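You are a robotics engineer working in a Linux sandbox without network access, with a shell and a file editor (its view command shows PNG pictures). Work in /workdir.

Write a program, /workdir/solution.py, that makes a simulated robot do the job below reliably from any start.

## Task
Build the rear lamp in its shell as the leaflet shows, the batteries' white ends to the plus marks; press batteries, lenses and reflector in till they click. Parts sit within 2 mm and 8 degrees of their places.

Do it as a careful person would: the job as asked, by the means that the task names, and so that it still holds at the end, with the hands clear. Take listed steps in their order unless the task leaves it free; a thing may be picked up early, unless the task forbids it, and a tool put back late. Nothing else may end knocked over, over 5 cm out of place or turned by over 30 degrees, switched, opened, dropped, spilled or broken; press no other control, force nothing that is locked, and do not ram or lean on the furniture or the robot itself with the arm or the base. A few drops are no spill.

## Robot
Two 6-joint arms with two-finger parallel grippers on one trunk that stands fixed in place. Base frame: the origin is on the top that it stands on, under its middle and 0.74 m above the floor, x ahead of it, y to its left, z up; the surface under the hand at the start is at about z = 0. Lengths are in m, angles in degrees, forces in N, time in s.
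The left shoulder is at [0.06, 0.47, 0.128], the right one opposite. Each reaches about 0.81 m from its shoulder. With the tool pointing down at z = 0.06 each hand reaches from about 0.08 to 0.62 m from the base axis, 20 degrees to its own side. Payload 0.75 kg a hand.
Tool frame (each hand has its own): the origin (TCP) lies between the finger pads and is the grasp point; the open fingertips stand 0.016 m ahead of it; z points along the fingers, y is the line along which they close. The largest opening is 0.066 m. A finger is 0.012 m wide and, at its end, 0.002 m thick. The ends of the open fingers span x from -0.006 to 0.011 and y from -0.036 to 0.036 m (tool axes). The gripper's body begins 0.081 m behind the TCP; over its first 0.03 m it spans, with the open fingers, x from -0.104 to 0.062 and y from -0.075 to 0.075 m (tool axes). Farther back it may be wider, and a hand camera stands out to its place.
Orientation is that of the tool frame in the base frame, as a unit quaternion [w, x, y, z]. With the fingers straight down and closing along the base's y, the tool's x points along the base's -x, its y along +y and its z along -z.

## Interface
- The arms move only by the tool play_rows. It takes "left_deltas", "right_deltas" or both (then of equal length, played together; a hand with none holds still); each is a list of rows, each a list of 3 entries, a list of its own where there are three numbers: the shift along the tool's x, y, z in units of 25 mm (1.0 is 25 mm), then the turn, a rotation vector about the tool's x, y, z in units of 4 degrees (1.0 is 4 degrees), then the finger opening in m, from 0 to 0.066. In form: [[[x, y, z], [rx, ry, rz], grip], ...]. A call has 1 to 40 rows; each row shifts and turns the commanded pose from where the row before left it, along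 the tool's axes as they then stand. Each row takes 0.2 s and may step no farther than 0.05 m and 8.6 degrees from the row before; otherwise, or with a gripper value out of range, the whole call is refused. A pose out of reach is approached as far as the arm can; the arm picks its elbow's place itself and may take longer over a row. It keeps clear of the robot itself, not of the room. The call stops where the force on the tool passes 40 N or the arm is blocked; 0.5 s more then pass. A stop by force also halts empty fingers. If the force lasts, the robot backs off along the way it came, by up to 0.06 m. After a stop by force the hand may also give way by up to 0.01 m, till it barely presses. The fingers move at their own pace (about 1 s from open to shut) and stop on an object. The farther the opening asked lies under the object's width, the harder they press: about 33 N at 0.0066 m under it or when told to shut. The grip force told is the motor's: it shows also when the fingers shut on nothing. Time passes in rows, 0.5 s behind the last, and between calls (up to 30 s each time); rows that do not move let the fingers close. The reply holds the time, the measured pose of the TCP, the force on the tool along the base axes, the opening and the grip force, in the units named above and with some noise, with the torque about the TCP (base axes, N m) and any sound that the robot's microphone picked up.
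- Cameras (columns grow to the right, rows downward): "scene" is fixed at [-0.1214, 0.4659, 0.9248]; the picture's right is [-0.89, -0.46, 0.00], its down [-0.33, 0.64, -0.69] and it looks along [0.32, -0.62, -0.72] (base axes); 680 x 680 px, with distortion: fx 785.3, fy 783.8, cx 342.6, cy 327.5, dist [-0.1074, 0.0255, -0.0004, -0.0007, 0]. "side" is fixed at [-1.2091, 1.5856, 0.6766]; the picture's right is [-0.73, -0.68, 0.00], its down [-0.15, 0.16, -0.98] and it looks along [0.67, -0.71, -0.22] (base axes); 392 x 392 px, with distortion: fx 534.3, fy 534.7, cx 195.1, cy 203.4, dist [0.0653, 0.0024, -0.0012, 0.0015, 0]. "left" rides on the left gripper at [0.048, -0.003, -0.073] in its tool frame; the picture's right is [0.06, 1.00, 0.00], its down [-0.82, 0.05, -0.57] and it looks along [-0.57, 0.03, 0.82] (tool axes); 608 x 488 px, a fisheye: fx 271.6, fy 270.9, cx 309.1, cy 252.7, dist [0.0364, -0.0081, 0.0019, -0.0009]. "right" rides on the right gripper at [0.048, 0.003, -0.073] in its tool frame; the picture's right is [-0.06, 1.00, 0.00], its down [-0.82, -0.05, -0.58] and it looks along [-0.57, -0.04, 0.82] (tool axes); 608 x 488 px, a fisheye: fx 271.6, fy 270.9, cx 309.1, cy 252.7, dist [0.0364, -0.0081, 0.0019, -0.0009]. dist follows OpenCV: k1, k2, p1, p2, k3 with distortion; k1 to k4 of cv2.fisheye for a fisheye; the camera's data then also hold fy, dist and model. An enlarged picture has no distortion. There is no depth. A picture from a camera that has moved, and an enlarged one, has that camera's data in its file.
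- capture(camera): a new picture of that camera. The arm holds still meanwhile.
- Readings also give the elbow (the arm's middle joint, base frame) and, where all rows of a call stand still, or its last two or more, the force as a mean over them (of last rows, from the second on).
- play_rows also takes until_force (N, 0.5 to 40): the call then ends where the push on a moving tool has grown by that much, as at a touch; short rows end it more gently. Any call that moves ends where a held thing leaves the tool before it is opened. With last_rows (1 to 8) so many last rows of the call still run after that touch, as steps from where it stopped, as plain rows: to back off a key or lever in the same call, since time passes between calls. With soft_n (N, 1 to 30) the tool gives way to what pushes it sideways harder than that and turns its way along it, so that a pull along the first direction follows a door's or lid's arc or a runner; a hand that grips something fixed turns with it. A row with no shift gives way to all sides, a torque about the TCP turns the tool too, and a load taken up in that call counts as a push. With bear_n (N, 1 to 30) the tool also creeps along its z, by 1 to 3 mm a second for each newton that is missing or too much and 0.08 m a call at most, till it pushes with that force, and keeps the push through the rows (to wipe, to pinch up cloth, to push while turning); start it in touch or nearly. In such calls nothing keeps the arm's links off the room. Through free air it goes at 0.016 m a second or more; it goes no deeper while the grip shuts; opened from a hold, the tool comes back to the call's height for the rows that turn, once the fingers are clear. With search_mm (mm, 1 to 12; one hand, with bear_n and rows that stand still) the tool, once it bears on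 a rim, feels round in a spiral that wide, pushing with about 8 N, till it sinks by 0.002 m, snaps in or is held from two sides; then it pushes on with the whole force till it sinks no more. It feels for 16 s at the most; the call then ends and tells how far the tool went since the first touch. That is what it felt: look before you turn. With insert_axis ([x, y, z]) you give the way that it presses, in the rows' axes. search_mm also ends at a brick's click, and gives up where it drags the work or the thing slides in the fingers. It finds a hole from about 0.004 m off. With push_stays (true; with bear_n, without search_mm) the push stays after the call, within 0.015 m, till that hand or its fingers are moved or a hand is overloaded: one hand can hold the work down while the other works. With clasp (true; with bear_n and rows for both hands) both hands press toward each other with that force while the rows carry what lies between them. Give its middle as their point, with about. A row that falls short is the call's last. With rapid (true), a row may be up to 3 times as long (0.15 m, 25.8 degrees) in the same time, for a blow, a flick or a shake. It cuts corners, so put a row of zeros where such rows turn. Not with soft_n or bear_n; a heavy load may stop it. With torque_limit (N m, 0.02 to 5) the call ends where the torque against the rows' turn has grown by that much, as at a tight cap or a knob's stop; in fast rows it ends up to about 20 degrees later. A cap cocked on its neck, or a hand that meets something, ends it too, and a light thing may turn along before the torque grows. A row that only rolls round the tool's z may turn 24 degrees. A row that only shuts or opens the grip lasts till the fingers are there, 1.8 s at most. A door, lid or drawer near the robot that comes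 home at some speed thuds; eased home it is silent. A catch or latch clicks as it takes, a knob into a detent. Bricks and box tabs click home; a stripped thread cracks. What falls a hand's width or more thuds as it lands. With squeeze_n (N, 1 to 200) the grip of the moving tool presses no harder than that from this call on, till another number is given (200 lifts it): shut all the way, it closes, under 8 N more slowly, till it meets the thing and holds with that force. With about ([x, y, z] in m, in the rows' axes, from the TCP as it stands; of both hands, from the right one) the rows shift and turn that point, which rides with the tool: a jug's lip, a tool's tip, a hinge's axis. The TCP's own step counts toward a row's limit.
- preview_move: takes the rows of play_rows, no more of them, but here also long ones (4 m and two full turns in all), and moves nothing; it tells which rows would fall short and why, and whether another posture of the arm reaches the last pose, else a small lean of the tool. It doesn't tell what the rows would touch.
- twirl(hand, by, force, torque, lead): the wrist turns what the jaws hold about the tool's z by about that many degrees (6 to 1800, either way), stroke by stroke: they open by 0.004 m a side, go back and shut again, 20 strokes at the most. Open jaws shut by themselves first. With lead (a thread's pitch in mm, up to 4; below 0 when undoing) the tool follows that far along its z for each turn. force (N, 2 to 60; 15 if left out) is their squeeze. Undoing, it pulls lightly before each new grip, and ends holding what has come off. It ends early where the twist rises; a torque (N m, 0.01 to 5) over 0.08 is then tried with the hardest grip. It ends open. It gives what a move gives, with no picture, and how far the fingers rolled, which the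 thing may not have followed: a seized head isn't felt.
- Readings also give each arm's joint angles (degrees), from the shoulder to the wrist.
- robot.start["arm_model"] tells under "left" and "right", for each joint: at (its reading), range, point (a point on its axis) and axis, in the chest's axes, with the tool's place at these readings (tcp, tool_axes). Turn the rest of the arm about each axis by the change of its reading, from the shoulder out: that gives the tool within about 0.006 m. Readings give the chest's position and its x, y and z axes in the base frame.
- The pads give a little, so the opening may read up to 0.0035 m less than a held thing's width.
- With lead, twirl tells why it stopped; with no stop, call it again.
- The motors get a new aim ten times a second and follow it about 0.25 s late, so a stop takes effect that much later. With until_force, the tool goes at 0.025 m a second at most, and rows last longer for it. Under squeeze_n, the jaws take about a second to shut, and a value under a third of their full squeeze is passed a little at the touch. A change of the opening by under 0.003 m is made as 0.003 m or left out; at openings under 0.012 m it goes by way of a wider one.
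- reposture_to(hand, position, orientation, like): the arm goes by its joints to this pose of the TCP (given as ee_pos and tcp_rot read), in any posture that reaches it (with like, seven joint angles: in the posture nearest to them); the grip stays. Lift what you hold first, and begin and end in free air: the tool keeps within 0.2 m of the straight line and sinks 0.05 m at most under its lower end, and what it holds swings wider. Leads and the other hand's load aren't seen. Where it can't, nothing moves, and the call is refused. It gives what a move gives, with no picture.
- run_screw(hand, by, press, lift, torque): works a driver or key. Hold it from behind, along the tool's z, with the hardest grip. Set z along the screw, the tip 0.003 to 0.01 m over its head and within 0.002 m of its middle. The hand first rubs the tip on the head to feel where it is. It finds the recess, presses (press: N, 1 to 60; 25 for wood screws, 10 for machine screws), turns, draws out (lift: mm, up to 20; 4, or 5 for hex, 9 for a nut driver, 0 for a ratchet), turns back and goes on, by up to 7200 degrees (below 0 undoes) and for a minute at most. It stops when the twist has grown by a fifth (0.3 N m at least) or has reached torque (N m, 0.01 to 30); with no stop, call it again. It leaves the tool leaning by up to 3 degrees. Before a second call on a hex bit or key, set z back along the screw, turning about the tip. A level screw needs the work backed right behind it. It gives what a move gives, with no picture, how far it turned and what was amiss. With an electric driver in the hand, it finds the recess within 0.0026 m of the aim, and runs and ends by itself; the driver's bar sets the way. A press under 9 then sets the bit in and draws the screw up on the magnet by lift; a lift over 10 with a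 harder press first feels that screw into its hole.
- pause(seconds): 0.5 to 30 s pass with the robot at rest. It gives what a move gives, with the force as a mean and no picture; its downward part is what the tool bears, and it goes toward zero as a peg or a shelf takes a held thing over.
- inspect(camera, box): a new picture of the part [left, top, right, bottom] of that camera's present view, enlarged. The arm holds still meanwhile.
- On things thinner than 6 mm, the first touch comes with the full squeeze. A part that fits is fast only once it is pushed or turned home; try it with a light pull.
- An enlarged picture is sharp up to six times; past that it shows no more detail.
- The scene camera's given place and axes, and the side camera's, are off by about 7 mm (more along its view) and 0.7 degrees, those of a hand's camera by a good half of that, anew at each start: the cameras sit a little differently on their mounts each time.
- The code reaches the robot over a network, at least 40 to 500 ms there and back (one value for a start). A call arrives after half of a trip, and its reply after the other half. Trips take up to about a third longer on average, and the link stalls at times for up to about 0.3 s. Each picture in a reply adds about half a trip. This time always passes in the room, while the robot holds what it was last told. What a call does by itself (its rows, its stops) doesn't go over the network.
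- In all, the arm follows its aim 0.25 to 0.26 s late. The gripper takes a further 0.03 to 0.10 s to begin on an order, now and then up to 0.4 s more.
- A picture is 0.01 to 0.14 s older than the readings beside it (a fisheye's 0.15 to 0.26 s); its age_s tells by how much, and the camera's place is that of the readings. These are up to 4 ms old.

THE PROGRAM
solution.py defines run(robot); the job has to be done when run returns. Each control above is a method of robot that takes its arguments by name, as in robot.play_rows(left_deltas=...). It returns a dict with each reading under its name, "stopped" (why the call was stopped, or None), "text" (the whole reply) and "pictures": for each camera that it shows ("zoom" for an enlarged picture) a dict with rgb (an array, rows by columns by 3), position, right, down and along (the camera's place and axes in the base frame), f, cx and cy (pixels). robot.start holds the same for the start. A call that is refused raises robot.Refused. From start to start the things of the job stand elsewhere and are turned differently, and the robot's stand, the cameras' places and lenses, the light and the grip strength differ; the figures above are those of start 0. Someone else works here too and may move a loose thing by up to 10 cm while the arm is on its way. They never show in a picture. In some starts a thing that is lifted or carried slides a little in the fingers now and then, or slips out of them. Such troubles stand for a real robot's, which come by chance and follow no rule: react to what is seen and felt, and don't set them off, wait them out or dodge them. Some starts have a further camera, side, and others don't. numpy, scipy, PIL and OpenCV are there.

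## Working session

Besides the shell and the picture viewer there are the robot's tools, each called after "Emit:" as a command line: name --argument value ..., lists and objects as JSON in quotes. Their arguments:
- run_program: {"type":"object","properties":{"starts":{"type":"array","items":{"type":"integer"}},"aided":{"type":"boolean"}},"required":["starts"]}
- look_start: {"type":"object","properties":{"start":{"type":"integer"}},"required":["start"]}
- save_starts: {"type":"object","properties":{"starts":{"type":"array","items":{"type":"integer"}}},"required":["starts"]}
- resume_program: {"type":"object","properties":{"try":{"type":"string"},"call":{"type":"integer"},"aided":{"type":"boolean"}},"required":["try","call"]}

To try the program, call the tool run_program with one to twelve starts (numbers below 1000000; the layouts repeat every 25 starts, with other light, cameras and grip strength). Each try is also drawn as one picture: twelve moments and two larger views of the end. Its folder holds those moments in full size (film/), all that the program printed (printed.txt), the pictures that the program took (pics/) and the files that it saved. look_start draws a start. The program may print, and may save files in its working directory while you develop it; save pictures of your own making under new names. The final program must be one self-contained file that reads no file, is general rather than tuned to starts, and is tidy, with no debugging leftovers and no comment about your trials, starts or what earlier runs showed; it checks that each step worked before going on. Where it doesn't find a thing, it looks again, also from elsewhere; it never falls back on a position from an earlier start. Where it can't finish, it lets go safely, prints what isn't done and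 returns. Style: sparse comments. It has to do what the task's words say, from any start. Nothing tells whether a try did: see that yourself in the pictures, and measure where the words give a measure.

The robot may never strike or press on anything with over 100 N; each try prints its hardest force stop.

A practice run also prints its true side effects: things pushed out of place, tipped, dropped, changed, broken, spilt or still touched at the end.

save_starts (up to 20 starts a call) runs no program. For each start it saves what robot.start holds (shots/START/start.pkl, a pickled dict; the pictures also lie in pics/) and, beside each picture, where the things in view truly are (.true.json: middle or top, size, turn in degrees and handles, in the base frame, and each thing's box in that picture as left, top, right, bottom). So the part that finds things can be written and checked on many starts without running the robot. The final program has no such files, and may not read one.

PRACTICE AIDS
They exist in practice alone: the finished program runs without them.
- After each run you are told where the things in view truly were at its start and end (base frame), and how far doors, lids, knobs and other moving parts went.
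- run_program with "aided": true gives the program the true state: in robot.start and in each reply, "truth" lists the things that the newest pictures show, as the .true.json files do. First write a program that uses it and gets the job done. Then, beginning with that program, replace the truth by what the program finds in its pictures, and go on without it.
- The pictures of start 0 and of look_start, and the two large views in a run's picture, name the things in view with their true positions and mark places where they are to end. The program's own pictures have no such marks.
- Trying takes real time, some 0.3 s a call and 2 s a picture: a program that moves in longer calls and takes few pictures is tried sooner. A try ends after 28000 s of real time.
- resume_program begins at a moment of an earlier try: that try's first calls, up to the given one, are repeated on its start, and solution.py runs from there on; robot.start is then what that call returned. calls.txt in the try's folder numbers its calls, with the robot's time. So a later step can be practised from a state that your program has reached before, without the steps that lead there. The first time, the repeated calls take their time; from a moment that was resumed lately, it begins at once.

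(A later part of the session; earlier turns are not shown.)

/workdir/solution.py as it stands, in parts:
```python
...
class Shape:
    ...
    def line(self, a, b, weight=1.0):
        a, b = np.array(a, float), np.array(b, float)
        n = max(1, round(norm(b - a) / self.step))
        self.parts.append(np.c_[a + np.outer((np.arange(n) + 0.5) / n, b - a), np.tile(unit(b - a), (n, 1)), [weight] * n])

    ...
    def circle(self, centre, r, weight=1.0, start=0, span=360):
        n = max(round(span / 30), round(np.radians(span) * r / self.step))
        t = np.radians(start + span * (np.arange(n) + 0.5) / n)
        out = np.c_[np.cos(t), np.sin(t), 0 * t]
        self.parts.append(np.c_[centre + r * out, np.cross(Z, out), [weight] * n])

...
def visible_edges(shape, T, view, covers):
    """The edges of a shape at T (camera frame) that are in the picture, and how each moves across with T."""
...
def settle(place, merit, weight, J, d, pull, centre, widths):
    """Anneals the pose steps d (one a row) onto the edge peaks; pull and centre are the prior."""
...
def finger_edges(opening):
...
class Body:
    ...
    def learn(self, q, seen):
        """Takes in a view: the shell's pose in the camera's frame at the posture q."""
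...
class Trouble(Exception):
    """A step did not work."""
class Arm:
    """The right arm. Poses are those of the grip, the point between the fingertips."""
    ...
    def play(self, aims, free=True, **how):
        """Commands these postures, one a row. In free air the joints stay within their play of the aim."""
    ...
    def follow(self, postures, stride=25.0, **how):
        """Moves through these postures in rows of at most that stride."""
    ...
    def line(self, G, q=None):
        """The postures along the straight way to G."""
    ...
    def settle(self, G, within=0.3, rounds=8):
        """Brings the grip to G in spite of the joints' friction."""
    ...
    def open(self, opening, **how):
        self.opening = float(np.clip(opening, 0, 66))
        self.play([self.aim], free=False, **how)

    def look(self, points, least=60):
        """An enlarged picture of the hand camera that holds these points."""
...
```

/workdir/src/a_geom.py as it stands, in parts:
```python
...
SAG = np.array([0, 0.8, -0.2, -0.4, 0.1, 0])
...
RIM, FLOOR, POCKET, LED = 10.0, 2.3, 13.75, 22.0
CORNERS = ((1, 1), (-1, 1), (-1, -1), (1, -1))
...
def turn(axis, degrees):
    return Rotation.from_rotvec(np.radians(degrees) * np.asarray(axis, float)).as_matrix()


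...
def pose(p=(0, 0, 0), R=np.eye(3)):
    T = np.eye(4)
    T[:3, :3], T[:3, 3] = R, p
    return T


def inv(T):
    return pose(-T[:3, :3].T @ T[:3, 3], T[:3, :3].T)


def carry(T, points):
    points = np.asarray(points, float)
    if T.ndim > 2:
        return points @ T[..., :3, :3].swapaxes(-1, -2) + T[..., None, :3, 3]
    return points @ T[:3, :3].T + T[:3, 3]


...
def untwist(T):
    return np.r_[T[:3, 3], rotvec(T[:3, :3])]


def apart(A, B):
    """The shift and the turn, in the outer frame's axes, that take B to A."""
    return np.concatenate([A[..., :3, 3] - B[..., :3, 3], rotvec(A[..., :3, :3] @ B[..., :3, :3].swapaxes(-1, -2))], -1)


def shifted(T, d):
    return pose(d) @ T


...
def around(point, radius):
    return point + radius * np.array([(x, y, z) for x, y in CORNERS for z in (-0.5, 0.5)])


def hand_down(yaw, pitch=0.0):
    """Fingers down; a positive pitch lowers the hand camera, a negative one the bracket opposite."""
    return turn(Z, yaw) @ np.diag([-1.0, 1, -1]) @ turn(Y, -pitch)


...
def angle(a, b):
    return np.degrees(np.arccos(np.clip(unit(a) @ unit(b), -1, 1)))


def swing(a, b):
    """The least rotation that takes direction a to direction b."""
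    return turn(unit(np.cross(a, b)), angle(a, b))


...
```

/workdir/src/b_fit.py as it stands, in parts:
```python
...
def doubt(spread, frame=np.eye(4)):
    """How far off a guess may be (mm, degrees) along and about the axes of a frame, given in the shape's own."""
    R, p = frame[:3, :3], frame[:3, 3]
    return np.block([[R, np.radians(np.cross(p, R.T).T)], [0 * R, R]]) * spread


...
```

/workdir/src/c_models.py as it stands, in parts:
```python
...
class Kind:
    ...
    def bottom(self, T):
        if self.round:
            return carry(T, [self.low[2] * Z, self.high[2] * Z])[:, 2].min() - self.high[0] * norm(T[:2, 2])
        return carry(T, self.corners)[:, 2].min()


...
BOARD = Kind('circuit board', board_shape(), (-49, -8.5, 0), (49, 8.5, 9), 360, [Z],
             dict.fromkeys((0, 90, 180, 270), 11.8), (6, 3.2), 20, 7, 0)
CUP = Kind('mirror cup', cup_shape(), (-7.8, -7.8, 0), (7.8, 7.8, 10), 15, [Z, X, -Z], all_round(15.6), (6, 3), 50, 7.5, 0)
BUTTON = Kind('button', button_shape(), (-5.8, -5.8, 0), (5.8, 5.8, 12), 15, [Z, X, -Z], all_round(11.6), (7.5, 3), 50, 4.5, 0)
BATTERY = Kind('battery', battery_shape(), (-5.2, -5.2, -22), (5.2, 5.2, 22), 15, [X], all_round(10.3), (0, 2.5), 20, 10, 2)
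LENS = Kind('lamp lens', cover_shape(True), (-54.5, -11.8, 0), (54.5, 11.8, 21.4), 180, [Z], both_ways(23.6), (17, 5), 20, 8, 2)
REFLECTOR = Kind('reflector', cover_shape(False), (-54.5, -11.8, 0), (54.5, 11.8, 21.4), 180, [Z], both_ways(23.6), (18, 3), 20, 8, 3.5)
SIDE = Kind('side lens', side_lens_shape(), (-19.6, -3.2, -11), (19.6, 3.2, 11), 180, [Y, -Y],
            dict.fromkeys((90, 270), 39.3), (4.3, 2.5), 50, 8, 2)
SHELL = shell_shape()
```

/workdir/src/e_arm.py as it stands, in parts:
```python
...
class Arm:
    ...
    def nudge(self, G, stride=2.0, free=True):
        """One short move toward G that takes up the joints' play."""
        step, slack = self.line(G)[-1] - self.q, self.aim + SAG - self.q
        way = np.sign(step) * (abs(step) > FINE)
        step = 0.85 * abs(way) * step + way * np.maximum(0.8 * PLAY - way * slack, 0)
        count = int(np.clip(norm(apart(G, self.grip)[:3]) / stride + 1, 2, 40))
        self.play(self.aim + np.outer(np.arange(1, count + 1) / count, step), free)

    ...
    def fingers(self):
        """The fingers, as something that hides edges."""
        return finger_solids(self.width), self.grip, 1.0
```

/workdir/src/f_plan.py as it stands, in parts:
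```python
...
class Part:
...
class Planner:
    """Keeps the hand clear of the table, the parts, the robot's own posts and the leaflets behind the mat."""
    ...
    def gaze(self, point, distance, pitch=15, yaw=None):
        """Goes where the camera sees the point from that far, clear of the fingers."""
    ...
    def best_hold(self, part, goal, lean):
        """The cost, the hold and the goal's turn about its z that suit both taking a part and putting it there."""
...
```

```bash
cd /workdir; cat > src/h_job.py <<'E'


# ---------------------------------------------------------------- the job

class Job:
    def __init__(self, robot):
        self.robot, self.arm = robot, Arm(robot)
        self.body, self.plan = self.arm.body, Planner(self.arm)
        self.fitted, self.part, self.held, self.shell = [], None, None, None

    # ---- looking

    def covers(self, but=None):
        parts = [(p.kind.shape, self.shell @ p.T, 0.3) for p in self.fitted if p is not but]
        if self.part and self.part is not but:
            parts.append((self.part.kind.shape, self.arm.grip @ self.held, 1.0))
        return parts + [self.arm.fingers()]

    def see_shell(self, spread=2.5, also=np.empty((0, 3))):
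        """Measures the shell from where the camera is now."""
        view = self.arm.look(np.r_[carry(self.body.shell, [(42 * x, 81 * y, 5) for x, y in CORNERS]), also])
        self.shell = self.body.shell
        for wide in (spread, 3 * spread):
            T, score = fit(SHELL, view, self.body.shell, doubt(wide * np.repeat([1, 0.4], 3)), self.covers(), 3000)
            note('  shell', score, untwist(inv(self.body.shell) @ T))  #D
            if score > 0.5:
                self.shell = T
                return view
        raise Trouble('the shell is not to be seen')

    def see_held(self, view=None):
        """Measures how the part sits in the fingers."""
        kind, grip = self.part.kind, self.arm.grip
        view = view or self.arm.look(carry(grip @ self.held, kind.middle + 1.3 * (kind.corners - kind.middle)))
        for wide in (1, 4):
            spread = (1.2 * wide, 0.3, 1.2 * wide, 0.7, 2.5 * wide, 0.7)
            T, score = fit(kind.shape, view, grip @ self.held, doubt(spread, inv(self.held)), [self.arm.fingers()])
            note('  held', score, apart(inv(grip) @ T, self.held))  #D
            if score > 0.45:
                self.held = inv(grip) @ T
                return
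        raise Trouble(f'the {kind.name} is not in the fingers')

    def calibrate(self):
        arm, body = self.arm, self.body
        for k, (yaw, pitch) in enumerate([(0, 10), (0, -15), (-60, 20), (-100, 0), (50, 25), (90, -15), (140, 10), (190, 0)]):
            self.plan.gaze(body.shell[:3, 3], 170, pitch, yaw)
            view = self.see_shell(7 if k < 3 else 3)
            body.learn(arm.q, inv(view.camera) @ self.shell)
        self.plan.go(pose(carry(body.shell, (-110, 0, 90)), hand_down(0)))
        view = arm.look(around(arm.grip[:3, 3] - 15 * arm.grip[:3, 2], 45))
        T, score = fit(finger_edges(arm.width), view, arm.grip, doubt((4, 4, 4, 0.5, 0.5, 0.5)), tries=4000)
        note('fingers', score, untwist(inv(arm.grip) @ T))  #D
        body.fingers = inv(view.camera) @ T

    # ---- handling

    def take(self, part, hold, width):
        arm, kind = self.arm, part.kind
        arm.opening = width + 14
        self.plan.go(shifted(part.T @ hold, 28 * Z))
        view = arm.look(carry(part.T, kind.middle + 1.2 * (kind.corners - kind.middle)) + around(0 * Z, 6))
        T, score = fit(kind.shape, view, part.T, lying_doubt(part, 2, 2, 2), [arm.fingers()])
        note('  over', score, apart(T, part.T))  #D
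        if score < 0.45:
            raise Trouble(f'the {kind.name} has gone')
        part.T, G = T, T @ hold
        arm.opening = width + 7
        arm.follow(arm.line(shifted(G, 11 * Z)), 6)
        arm.settle(shifted(G, 10 * Z), 1.2)
        arm.follow(arm.line(G), 3)
        for _ in range(3):
            if abs(apart(G, arm.grip) * (1, 1, 1.5, 0, 0, 0)).max() < 1:
                break
            arm.nudge(G)
        note('  at', apart(G, arm.grip))  #D
        if arm.grip[2, 3] - G[2, 3] > 2:
            raise Trouble('something is in the way of the fingers')
        arm.open(0)
        note('  width', arm.width, arm.reply['right_finger_force'], apart(G, arm.grip))  #D
        if not -4 < arm.width - width < 1.5:
            raise Trouble(f'the fingers missed the {kind.name}')
        self.plan.loose.remove(part)
        self.part, self.held = part, inv(arm.grip) @ T
        across = self.held[:3, :3] @ hold[:3, 1]
        self.held = pose(R=swing(across, Y)) @ self.held
        self.held[1, 3] = 0
        arm.follow(arm.line(shifted(arm.grip, 25 * Z)), 8)
        self.see_held()

    def lower(self, aim, end):
        """Leads the part down to that height over its seat, or until it bears on something. Gives the height."""
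        arm = self.arm
        for _ in range(25):
            height = apart(arm.grip, aim(0))[2]
            lag = apart(arm.grip, self.body.grip(arm.aim + SAG))[2]
            note('    low', height, lag, apart(arm.grip, aim(height))[[0, 1, 3, 4, 5]], arm.reply['right_wrist_force'])  #D
            if height < end + 0.4 or lag > 9:
                break
            arm.nudge(aim(max(height - 2.5, end - 1)), 1.0, free=False)
        return height

    def let_go(self):
        arm = self.arm
        arm.open(abs(self.part.kind.widths[0]) + 3.5)
        self.part = None
        arm.follow(arm.line(shifted(arm.grip, 22 * Z)), 4)

    def insert(self, seat):
        arm, part, kind = self.arm, self.part, self.part.kind

        def aim(height):
            return self.shell @ shifted(seat, height * Z) @ upright(kind, seat, self.held)

        self.shell = self.body.shell
        self.plan.go(aim(kind.entry + 14))
        for height in (kind.entry + 4, kind.entry + 2):
            self.see_shell()
            self.see_held()
            arm.settle(aim(height))
        reached = self.lower(aim, kind.lower)
        self.see_shell(); self.see_held(); note('  end', apart(arm.grip, aim(0)))  #D
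        self.let_go()
        part.T = seat
        self.fitted.append(part)

    def see_fitted(self, part, seat):
        self.plan.gaze(carry(self.body.shell, seat[:3, 3]), 150, 15, 0)
        view = self.see_shell()
        kind = part.kind
        if kind.high[0] < 40:
            view = self.arm.look(around(carry(self.shell @ seat, kind.middle), kind.high.max() + 8))
        T, score = fit(kind.shape, view, self.shell @ seat, doubt((1.5, 1.5, 1.5, 3, 3, 3)), self.covers(part) + [(SHELL, self.shell, 0.2)])
        part.T = inv(self.shell) @ T
        note('  fitted', score, apart(part.T, seat), part.T[:3, 3])  #D

    def press(self, part, opening, yaw):
        arm = self.arm
        top = carry(part.T, part.kind.corners)[:, 2].max()
        G = self.body.shell @ pose((*carry(part.T, part.kind.middle)[:2], top), hand_down(yaw))
        arm.opening = opening
        self.plan.go(shifted(G, 10 * Z))
        arm.settle(shifted(G, 3 * Z), 0.8)
        for force in (10, 20, 30):
            arm.heard = ''
            arm.play([arm.aim] * 15, free=False, bear_n=force)
            note('  press', force, apart(arm.grip, G), arm.reply['right_wrist_force'])  #D
            if 'click' in arm.heard:
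                break
        for _ in range(5):
            arm.play(arm.aim + np.outer([0.25, 0.5, 0.75, 1], arm.line(shifted(arm.grip, 12 * Z))[-1] - arm.q))
            note('  off', apart(arm.grip, G), arm.reply['right_wrist_force'])  #D
            if arm.grip[2, 3] > G[2, 3] + 8:
                break

    def restage(self, part, goal):
        """Lays the part down where and how it can be taken for its goal."""
        kind, plan = part.kind, self.plan
        spot = self.free_spot()
        options = []
        for up in kind.rests:
            for yaw in range(0, 360, 360 if kind.round and up[2] else 20):
                T = pose(spot, turn(Z, yaw) @ (swing(up, Z) if up[2] > -0.5 else turn(X, 180)))
                T = shifted(T, Z * (spot[2] - kind.bottom(T)))
                options.append((plan.best_hold(Part(kind, T), goal, kind.lean)[0], T))
        best = None
        for after, T in sorted(options, key=lambda o: o[0])[:10]:
            before, hold, width, spin = plan.best_hold(part, T, 50)
            if best is None or before + after < best[0]:
                best = before + after, hold, width, T @ spin
        cost, hold, width, T = best
        note('  restage', cost, T[:3, 3])  #D
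        if not np.isfinite(cost):
            raise Trouble(f'the {kind.name} is out of reach')
        self.take(part, hold, width)
        plan.go(shifted(T, 10 * Z) @ upright(kind, T, self.held))
        self.see_held()
        self.lower(lambda height: shifted(T, height * Z) @ upright(kind, T, self.held), -1.5)
        part.T = self.arm.grip @ self.held
        plan.loose.append(part)
        self.let_go()

    def install(self, kind, seat, press=None):
        for _ in range(3):
            part = self.find(kind)
            goal = self.body.shell @ seat
            cost, hold, width, spin = self.plan.best_hold(part, goal, kind.lean)
            note(kind.name, part.middle, 'cost', cost, 'tilt', angle((part.T @ hold)[:3, 2], -Z))  #D
            if cost > 5.5:
                self.restage(part, goal)
                continue
            self.take(part, hold, width)
            self.insert(seat @ spin)
            self.see_fitted(part, seat @ spin)
            if press:
                self.press(part, *press)
                self.see_fitted(part, seat @ spin)
            return part

    def build(self):
        self.survey()
        self.calibrate()
        self.survey()
        board = self.install(BOARD, pose((POCKET, 0, 8), turn(Z, 90)))
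        on = np.r_[board.T[:2, 3], board.T[2, 3]]
        for side in (-1, 1):
            self.install(CUP, pose(carry(board.T, (side * LED, 0, 1.6))))
        self.install(BUTTON, pose(carry(board.T, (0, 0, 8.5))))
        for side in (-1, 1):
            self.install(BATTERY, pose((-POCKET, side * 24.5, 9), turn(X, 90)), (0, 0))
        self.install(LENS, pose((POCKET, 0, FLOOR), turn(Z, 90)), (50, 0))
        self.install(REFLECTOR, pose((-POCKET, 0, FLOOR), turn(Z, 90)), (50, 0))
        for side in (-1, 1):
            self.install(SIDE, pose((0, side * 61.6, FLOOR + 11)), (14, 90))


def upright(kind, seat, held):
    """The grip's pose in the frame of a held part."""
    return inv(held)


def lying_doubt(part, shift, tilt, yaw):
    """The doubt about a part that lies on the table."""
    frame = pose(part.kind.middle, part.T[:3, :3].T)
    doubts = doubt((shift, shift, min(shift, 2.5), tilt, tilt, yaw), frame)
    if part.kind.round:
        doubts[5] = 0
    return doubts
E
cat > dbg0.py <<'E'
import os, time
TRUTH = {}
np.set_printoptions(precision=2, suppress=True, linewidth=200)
def note(*a):
    with open('log.txt', 'a') as f:
        f.write(' '.join(f'{x:.2f}' if isinstance(x, float) else str(x) for x in a) + '\n')
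E
cat > dbg1.py <<'E'

_fit, _n = fit, [0]
def fit(shape, view, guess, doubts, covers=(), tries=1500):
    T, score = _fit(shape, view, guess, doubts, covers, tries)
    if not hasattr(view, 'no'):
        _n[0] += 1; view.no = _n[0]; view.fits = []
    view.fits.append((score, shape, T, covers))
    im = (255 * (view.rgb[..., ::-1] / 255.) ** 0.75).astype(np.uint8)
    k = 608 / len(im); im = cv2.resize(im, (608, 608), interpolation=cv2.INTER_CUBIC)
    best = {}
    for f in view.fits:
        if f[0] >= best.get(id(f[1]), (0,))[0]: best[id(f[1])] = f
    for j, (sc, sh, TT, cov) in enumerate(sorted(best.values(), key=lambda f: -f[0])[:2]):
        uv = visible_edges(sh, inv(view.camera) @ TT, view, [(c, inv(view.camera) @ w, g) for c, w, g in cov])[0]
        for p in uv: cv2.circle(im, tuple(np.rint(((p + 0.5) * k - 0.5) * 16).astype(int)), 14, [(0, 255, 255), (255, 0, 255)][j], -1, cv2.LINE_AA, 4)
        cv2.putText(im, f'{view.no} {sc:.2f}', (5, 40 + 22 * j), 0, 0.7, (0, 0, 255), 2)
    cv2.imwrite(f'o{view.no:03d}.jpg', im)
    note(f'      [{view.no}]', end := '') if False else None
    LAST[0] = view.no
    return T, score
LAST = [0]
_note = note
def note(*a): _note(f'{LAST[0]:3d}', *a)
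E
cat > aid.py <<'E'

NM = {'circuit board': BOARD, 'lamp lens': LENS, 'reflector': REFLECTOR, 'side lens': SIDE, 'battery': BATTERY, 'mirror cup': CUP, 'lamp button': BUTTON}
def _survey(self):
    th = self.robot.start['truth']
    S = np.array([t for t in th if t['name'] == 'lamp shell'][0]['centre']) * 1000 - 8 * Z
    if self.body.shell is None:
        self.body.shell = self.body.first_shell = pose(S); return
    for t in th:
        if t['name'] in NM:
            k = NM[t['name']]; R = turn(Z, t['yaw'])
            if k is BATTERY or t['tilt'] > 45 and k is not SIDE: R = R @ turn(Y, 90)
            if k is SIDE: R = R @ turn(Z, 90) @ turn(X, 90)
            self.plan.loose.append(Part(k, self.body.shell @ pose(np.array(t['centre']) * 1000 - S - R @ k.middle, R)))
def _find(self, kind):
    part = [p for p in self.plan.loose if p.kind is kind][0]
    self.arm.opening = 66
    self.plan.gaze(part.middle, 160 if kind.high[0] > 40 else 135)
    view = self.arm.look(around(part.middle, max(kind.high.max() + 8, 25)))
    out = []
    for yaw in (0,) if kind in (SIDE, CUP, LENS, REFLECTOR) else (0, 180):
        T = pose(part.middle, turn(Z, yaw)) @ pose(-part.middle) @ part.T
        out.append(fit(kind.shape, view, T, lying_doubt(Part(kind, T), 4, 7, 4), [self.arm.fingers()], 5000))
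    T, score = max(out, key=lambda o: o[1]); note('find', kind.name, [round(o[1], 2) for o in out], apart(T, part.T))
    part.T = T
    return part
Job.survey, Job.find = _survey, _find
Job.free_spot = lambda self: carry(self.body.shell, (20, -150, 0))
def run(robot):
    job = Job(robot)
    try: job.build()
    except Trouble as t: note('TROUBLE', t); print('TROUBLE', t)
    job.plan.gaze(job.body.shell[:3, 3], 200, 15, 0); job.arm.look(around(job.body.shell[:3, 3], 85))
    for t in TRUTH['now']:
        if t['name'] in NM: note(t['name'], t['centre'], t['yaw'], t['tilt'], t['foot_top_z'])
E
cat > mk.sh <<'E'
#!/bin/bash
# dev build
cd /workdir; cat src/a_geom.py dbg0.py src/[b-z]*.py dbg1.py "$@" > solution.py; python3 -c "import solution"
E
chmod +x mk.sh; ./mk.sh aid.py
```

```text
(no output)
```

Emit:
run_program --starts '[2]' --aided true

```text
start 2: the program ran to its end; ended at 83 s after 58 calls; force stops 0; side effects: none; picture: runs/012_start2/film.png
truly, at the start (base frame, m): circuit board middle [0.082, -0.211, 0.006], turned 137.0 degrees; mirror cup middle [0.443, -0.344, 0.009], turned -110.0 degrees; mirror cup middle [0.283, -0.39, 0.009], turned 85.0 degrees; lamp button middle [0.26, -0.136, 0.01], turned -77.0 degrees; battery middle [0.218, -0.355, 0.014], turned -90.0 degrees; side lens middle [0.254, -0.024, 0.007], turned -104.0 degrees; battery middle [0.373, -0.366, 0.009], turned -92.0 degrees; side lens middle [0.418, -0.226, 0.007], turned 38.0 degrees; lamp lens middle [0.128, -0.045, 0.011], turned 144.0 degrees; reflector middle [0.413, -0.091, 0.015], turned 117.0 degrees; new jockey wheel middle [0.238, 0.355, 0.015], turned -90.0 degrees; cage plate middle [0.44, 0.222, 0.014], turned -90.0 degrees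; new jockey wheel middle [0.238, 0.27, 0.015], turned -90.0 degrees; leaflet middle [0.629, 0.25, 0.133], turned -90.0 degrees; thumb nut middle [0.277, 0.188, 0.013], turned -90.0 degrees; lamp shell middle [0.33, -0.21, 0.012], turned -90.0 degrees
truly, at the end (base frame, m): circuit board middle [0.343, -0.211, 0.018], turned -90.0 degrees; mirror cup middle [0.443, -0.344, 0.009], turned -110.0 degrees; mirror cup middle [0.283, -0.39, 0.009], turned 85.0 degrees; lamp button middle [0.26, -0.136, 0.01], turned -77.0 degrees; battery middle [0.218, -0.355, 0.014], turned -90.0 degrees; side lens middle [0.254, -0.024, 0.007], turned -104.0 degrees; battery middle [0.373, -0.366, 0.009], turned -92.0 degrees; side lens middle [0.418, -0.226, 0.007], turned 38.0 degrees; lamp lens middle [0.128, -0.045, 0.011], turned 144.0 degrees; reflector middle [0.413, -0.091, 0.015], turned 117.0 degrees; lamp shell middle [0.33, -0.21, 0.012], turned -90.0 degrees; new jockey wheel middle [0.238, 0.355, 0.015], turned -90.0 degrees; leaflet middle [0.603, -0.259, 0.133], turned -97.0 degrees; cage plate middle [0.44, 0.222, 0.014], turned -90.0 degrees; scrap tray middle [0.295, 0.082, 0.011], turned -90.0 degrees; new jockey wheel middle [0.238, 0.27, 0.015], turned -90.0 degrees
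TROUBLE the arm stopped: stopped in row 5 (right hand): the held thing left the tool; the commanded pose is now the measured one
```

```bash
cd /workdir; cat $(ls -d runs/* | tail -1)/log.txt | cut -c1-170 | head -230
```

```text
  1   shell 0.78 [-10.28   1.88  -1.68   2.39   2.59  -0.69]
  2   shell 0.70 [-0.61 -0.7   0.5   0.67 -0.    0.15]
  3   shell 0.76 [-5.07  2.68  0.47  0.85  0.54 -0.19]
  4   shell 0.77 [-0.02 -0.16  0.42  0.39  0.53 -0.11]
  5   shell 0.76 [ 0.29 -0.81  1.04 -0.14 -0.17  0.09]
  6   shell 0.77 [ 1.37  0.09  0.89 -0.09  0.24  0.16]
  7   shell 0.72 [0.03 0.32 0.34 0.33 0.12 0.11]
  8   shell 0.74 [ 0.09 -0.32  0.08 -0.18  0.13  0.4 ]
  9 fingers 0.90 [ 2.04 -4.08  2.26  0.05  0.79  0.42]
 10 find circuit board [np.float64(0.6), np.float64(0.78)] [  -1.75    3.55   -0.21   -0.61    0.79 -179.79]
 10 circuit board [  81.72 -212.01    6.86] cost 0.02 tilt 0.42
 11   over 0.80 [ 0.49 -0.54 -2.02 -0.42  0.29 -0.31]
 11   at [ 0.59 -0.03 -0.28  0.17  0.01  0.04]
 11   width 10.80 33.30 [ 0.72 -0.11 -0.07  0.1  -0.07 -0.04]
 12   held 0.78 [-0.49 -0.   -1.15  0.05 -0.18  0.08]
 13   shell 0.66 [-0.05 -0.25 -1.34 -0.16  0.33  0.03]
 14   held 0.76 [ 0.04 -0.03  0.08  0.16 -0.22  0.03]
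 15   shell 0.73 [-0.   -0.21 -0.14  0.25 -0.5  -0.03]
 16   held 0.79 [-0.01 -0.02 -0.02  0.26 -0.08  0.06]
 16     low 8.99 3.28 [-0.36 -0.35  0.21  0.01 -0.27] [-3.5, -2.7, -0.1]
 16     low 7.53 3.93 [-0.46 -0.36 -0.26 -0.15  0.12] [-3.7, -3.3, 1.4]
 16     low 4.72 5.44 [-0.72 -1.25 -0.4   0.3  -0.19] [-2.0, -2.1, 2.5]
 16     low 3.38 6.22 [ 0.88  0.65  0.2   0.04 -0.  ] [-0.5, -0.7, 4.5]
 16     low 1.39 6.34 [ 0.54  0.49  0.28 -0.03 -0.03] [-0.3, -0.1, 3.6]
 16     low -0.87 6.09 [ 0.13 -0.6   0.01 -0.34 -0.06] [1.5, 1.0, 2.9]
 17   shell 0.67 [-0.01 -0.52 -0.48 -0.02  0.41 -0.13]
 18   held 0.74 [ 0.03  0.   -0.04  0.15  0.05  0.05]
 18   end [-0.   -0.28 -0.28  0.33 -1.11 -0.01]
 18    REPLY ['stopped in row 5 (right hand): the held thing left the tool; the commanded pose is now the measured one'] stopped in row 5 (right hand): the held thing lef
 18 TROUBLE the arm stopped: stopped in row 5 (right hand): the held thing left the tool; the commanded pose is now the measured one
 18 circuit board [0.343, -0.211, 0.018] -90.00 0 [0.012, 0.025]
 18 mirror cup [0.443, -0.344, 0.009] -110.00 0 [0.004, 0.014]
 18 mirror cup [0.283, -0.39, 0.009] 85.00 0 [0.004, 0.014]
 18 lamp button [0.26, -0.136, 0.01] -77.00 0 [0.004, 0.016]
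 18 battery [0.218, -0.355, 0.014] -90.00 0 [0.009, 0.019]
 18 side lens [0.254, -0.024, 0.007] -104.00 90 [0.004, 0.01]
 18 battery [0.373, -0.366, 0.009] -92.00 0 [0.004, 0.014]
 18 side lens [0.418, -0.226, 0.007] 38.00 90 [0.004, 0.01]
 18 lamp lens [0.128, -0.045, 0.011] 144.00 0 [0.0, 0.022]
 18 reflector [0.413, -0.091, 0.015] 117.00 0 [0.004, 0.026]
```

```bash
cd /workdir; ls; wc -l src/*.py *.py; cat mk.sh; cat src/a_geom.py
```

```text
aid.py
cams003.pkl
dbg0.py
dbg1.py
dev.py
fingpar.pkl
kin.pkl
mk.sh
mont.py
o1.txt
o2.txt
old
pics
pm.py
runs
shellpar.pkl
shots
solution.py
src
start0
u1.py
u2.py
u3.py
u4.py
u5.py
u6.py
v
x1.py
x2.py
   110 src/a_geom.py
   196 src/b_fit.py
   177 src/c_models.py
    99 src/d_kin.py
   122 src/e_arm.py
   111 src/f_plan.py
   228 src/h_job.py
    34 aid.py
     6 dbg0.py
    23 dbg1.py
    45 dev.py
    14 mont.py
    55 pm.py
  1106 solution.py
    22 u1.py
    16 u2.py
     4 u3.py
    10 u4.py
    53 u5.py
    21 u6.py
    47 x1.py
    19 x2.py
  2518 total
#!/bin/bash
# dev build
cd /workdir; cat src/a_geom.py dbg0.py src/[b-z]*.py dbg1.py "$@" > solution.py; python3 -c "import solution"
"""Builds the rear lamp with the right arm, guided by its hand camera. Lengths are in mm."""
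import cv2
import numpy as np
from scipy import ndimage
from scipy.optimize import least_squares
from scipy.spatial import ConvexHull
from scipy.spatial.transform import Rotation

X, Y, Z = np.eye(3)
norm = np.linalg.norm

READY = np.array([0.0, -5, 95, 0, 90, 0])
PLAY = np.array([0.13, 0.6, 0.22, 0.15, 0.12, 0.15])
SAG = np.array([0, 0.8, -0.2, -0.4, 0.1, 0])
FINE = np.array([0.04, 0.05, 0.05, 0.08, 0.08, 0.15])

FINGERTIPS = (3.8, 0, 16)
FINGER_TIP = np.array([(5.15, -0.1, 0), (-5.15, -0.1, 0), (-5.15, 1.5, 0), (5.15, 1.5, 0)])
FINGER_TAPER = np.array([(0.22, 0.075, -1), (-0.36, 0.095, -1), (-0.36, 0.36, -1), (0.21, 0.42, -1)])
CAMERA = np.array([44.0, 0, -88.5])
BULK = np.array([(x, y * side, z) for x, y, z in ((62, 21, -97), (50, 21, -85), (70, 21, -125), (15, 75, -97), (-15, 75, -97),
                                                  (-60, 21, -120), (-108, 21, -127), (-129, 21, -166), (0, 40, -215))
                 for side in (-1, 1)], float)
TRAVEL = 60.0

RIM, FLOOR, POCKET, LED = 10.0, 2.3, 13.75, 22.0
CORNERS = ((1, 1), (-1, 1), (-1, -1), (1, -1))
PITCHES = np.arange(-180, 180, 5)


# ---------------------------------------------------------------- poses

def unit(v):
    return v / (norm(v, axis=-1, keepdims=True) + 1e-12)


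def turn(axis, degrees):
    return Rotation.from_rotvec(np.radians(degrees) * np.asarray(axis, float)).as_matrix()


def rotvec(R):
    return np.degrees(Rotation.from_matrix(R).as_rotvec())


def rigid(R):
    return Rotation.from_matrix(R).as_matrix()


def pose(p=(0, 0, 0), R=np.eye(3)):
    T = np.eye(4)
    T[:3, :3], T[:3, 3] = R, p
    return T


def inv(T):
    return pose(-T[:3, :3].T @ T[:3, 3], T[:3, :3].T)


def carry(T, points):
    points = np.asarray(points, float)
    if T.ndim > 2:
        return points @ T[..., :3, :3].swapaxes(-1, -2) + T[..., None, :3, 3]
    return points @ T[:3, :3].T + T[:3, 3]


def twist(d):
    return pose(d[:3], turn(d[3:], 1))


def untwist(T):
    return np.r_[T[:3, 3], rotvec(T[:3, :3])]


def apart(A, B):
    """The shift and the turn, in the outer frame's axes, that take B to A."""
    return np.concatenate([A[..., :3, 3] - B[..., :3, 3], rotvec(A[..., :3, :3] @ B[..., :3, :3].swapaxes(-1, -2))], -1)


def shifted(T, d):
    return pose(d) @ T


def camera_pose(picture):
    return pose(1000 * np.array(picture['position']), rigid(np.array([picture[k] for k in ('right', 'down', 'along')]).T))


def around(point, radius):
    return point + radius * np.array([(x, y, z) for x, y in CORNERS for z in (-0.5, 0.5)])


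def hand_down(yaw, pitch=0.0):
    """Fingers down; a positive pitch lowers the hand camera, a negative one the bracket opposite."""
    return turn(Z, yaw) @ np.diag([-1.0, 1, -1]) @ turn(Y, -pitch)


def heading(v):
    return np.degrees(np.arctan2(v[1], v[0]))


def angle(a, b):
    return np.degrees(np.arccos(np.clip(unit(a) @ unit(b), -1, 1)))


def swing(a, b):
    """The least rotation that takes direction a to direction b."""
    return turn(unit(np.cross(a, b)), angle(a, b))


def wrap(degrees):
    return (degrees + 180) % 360 - 180
```

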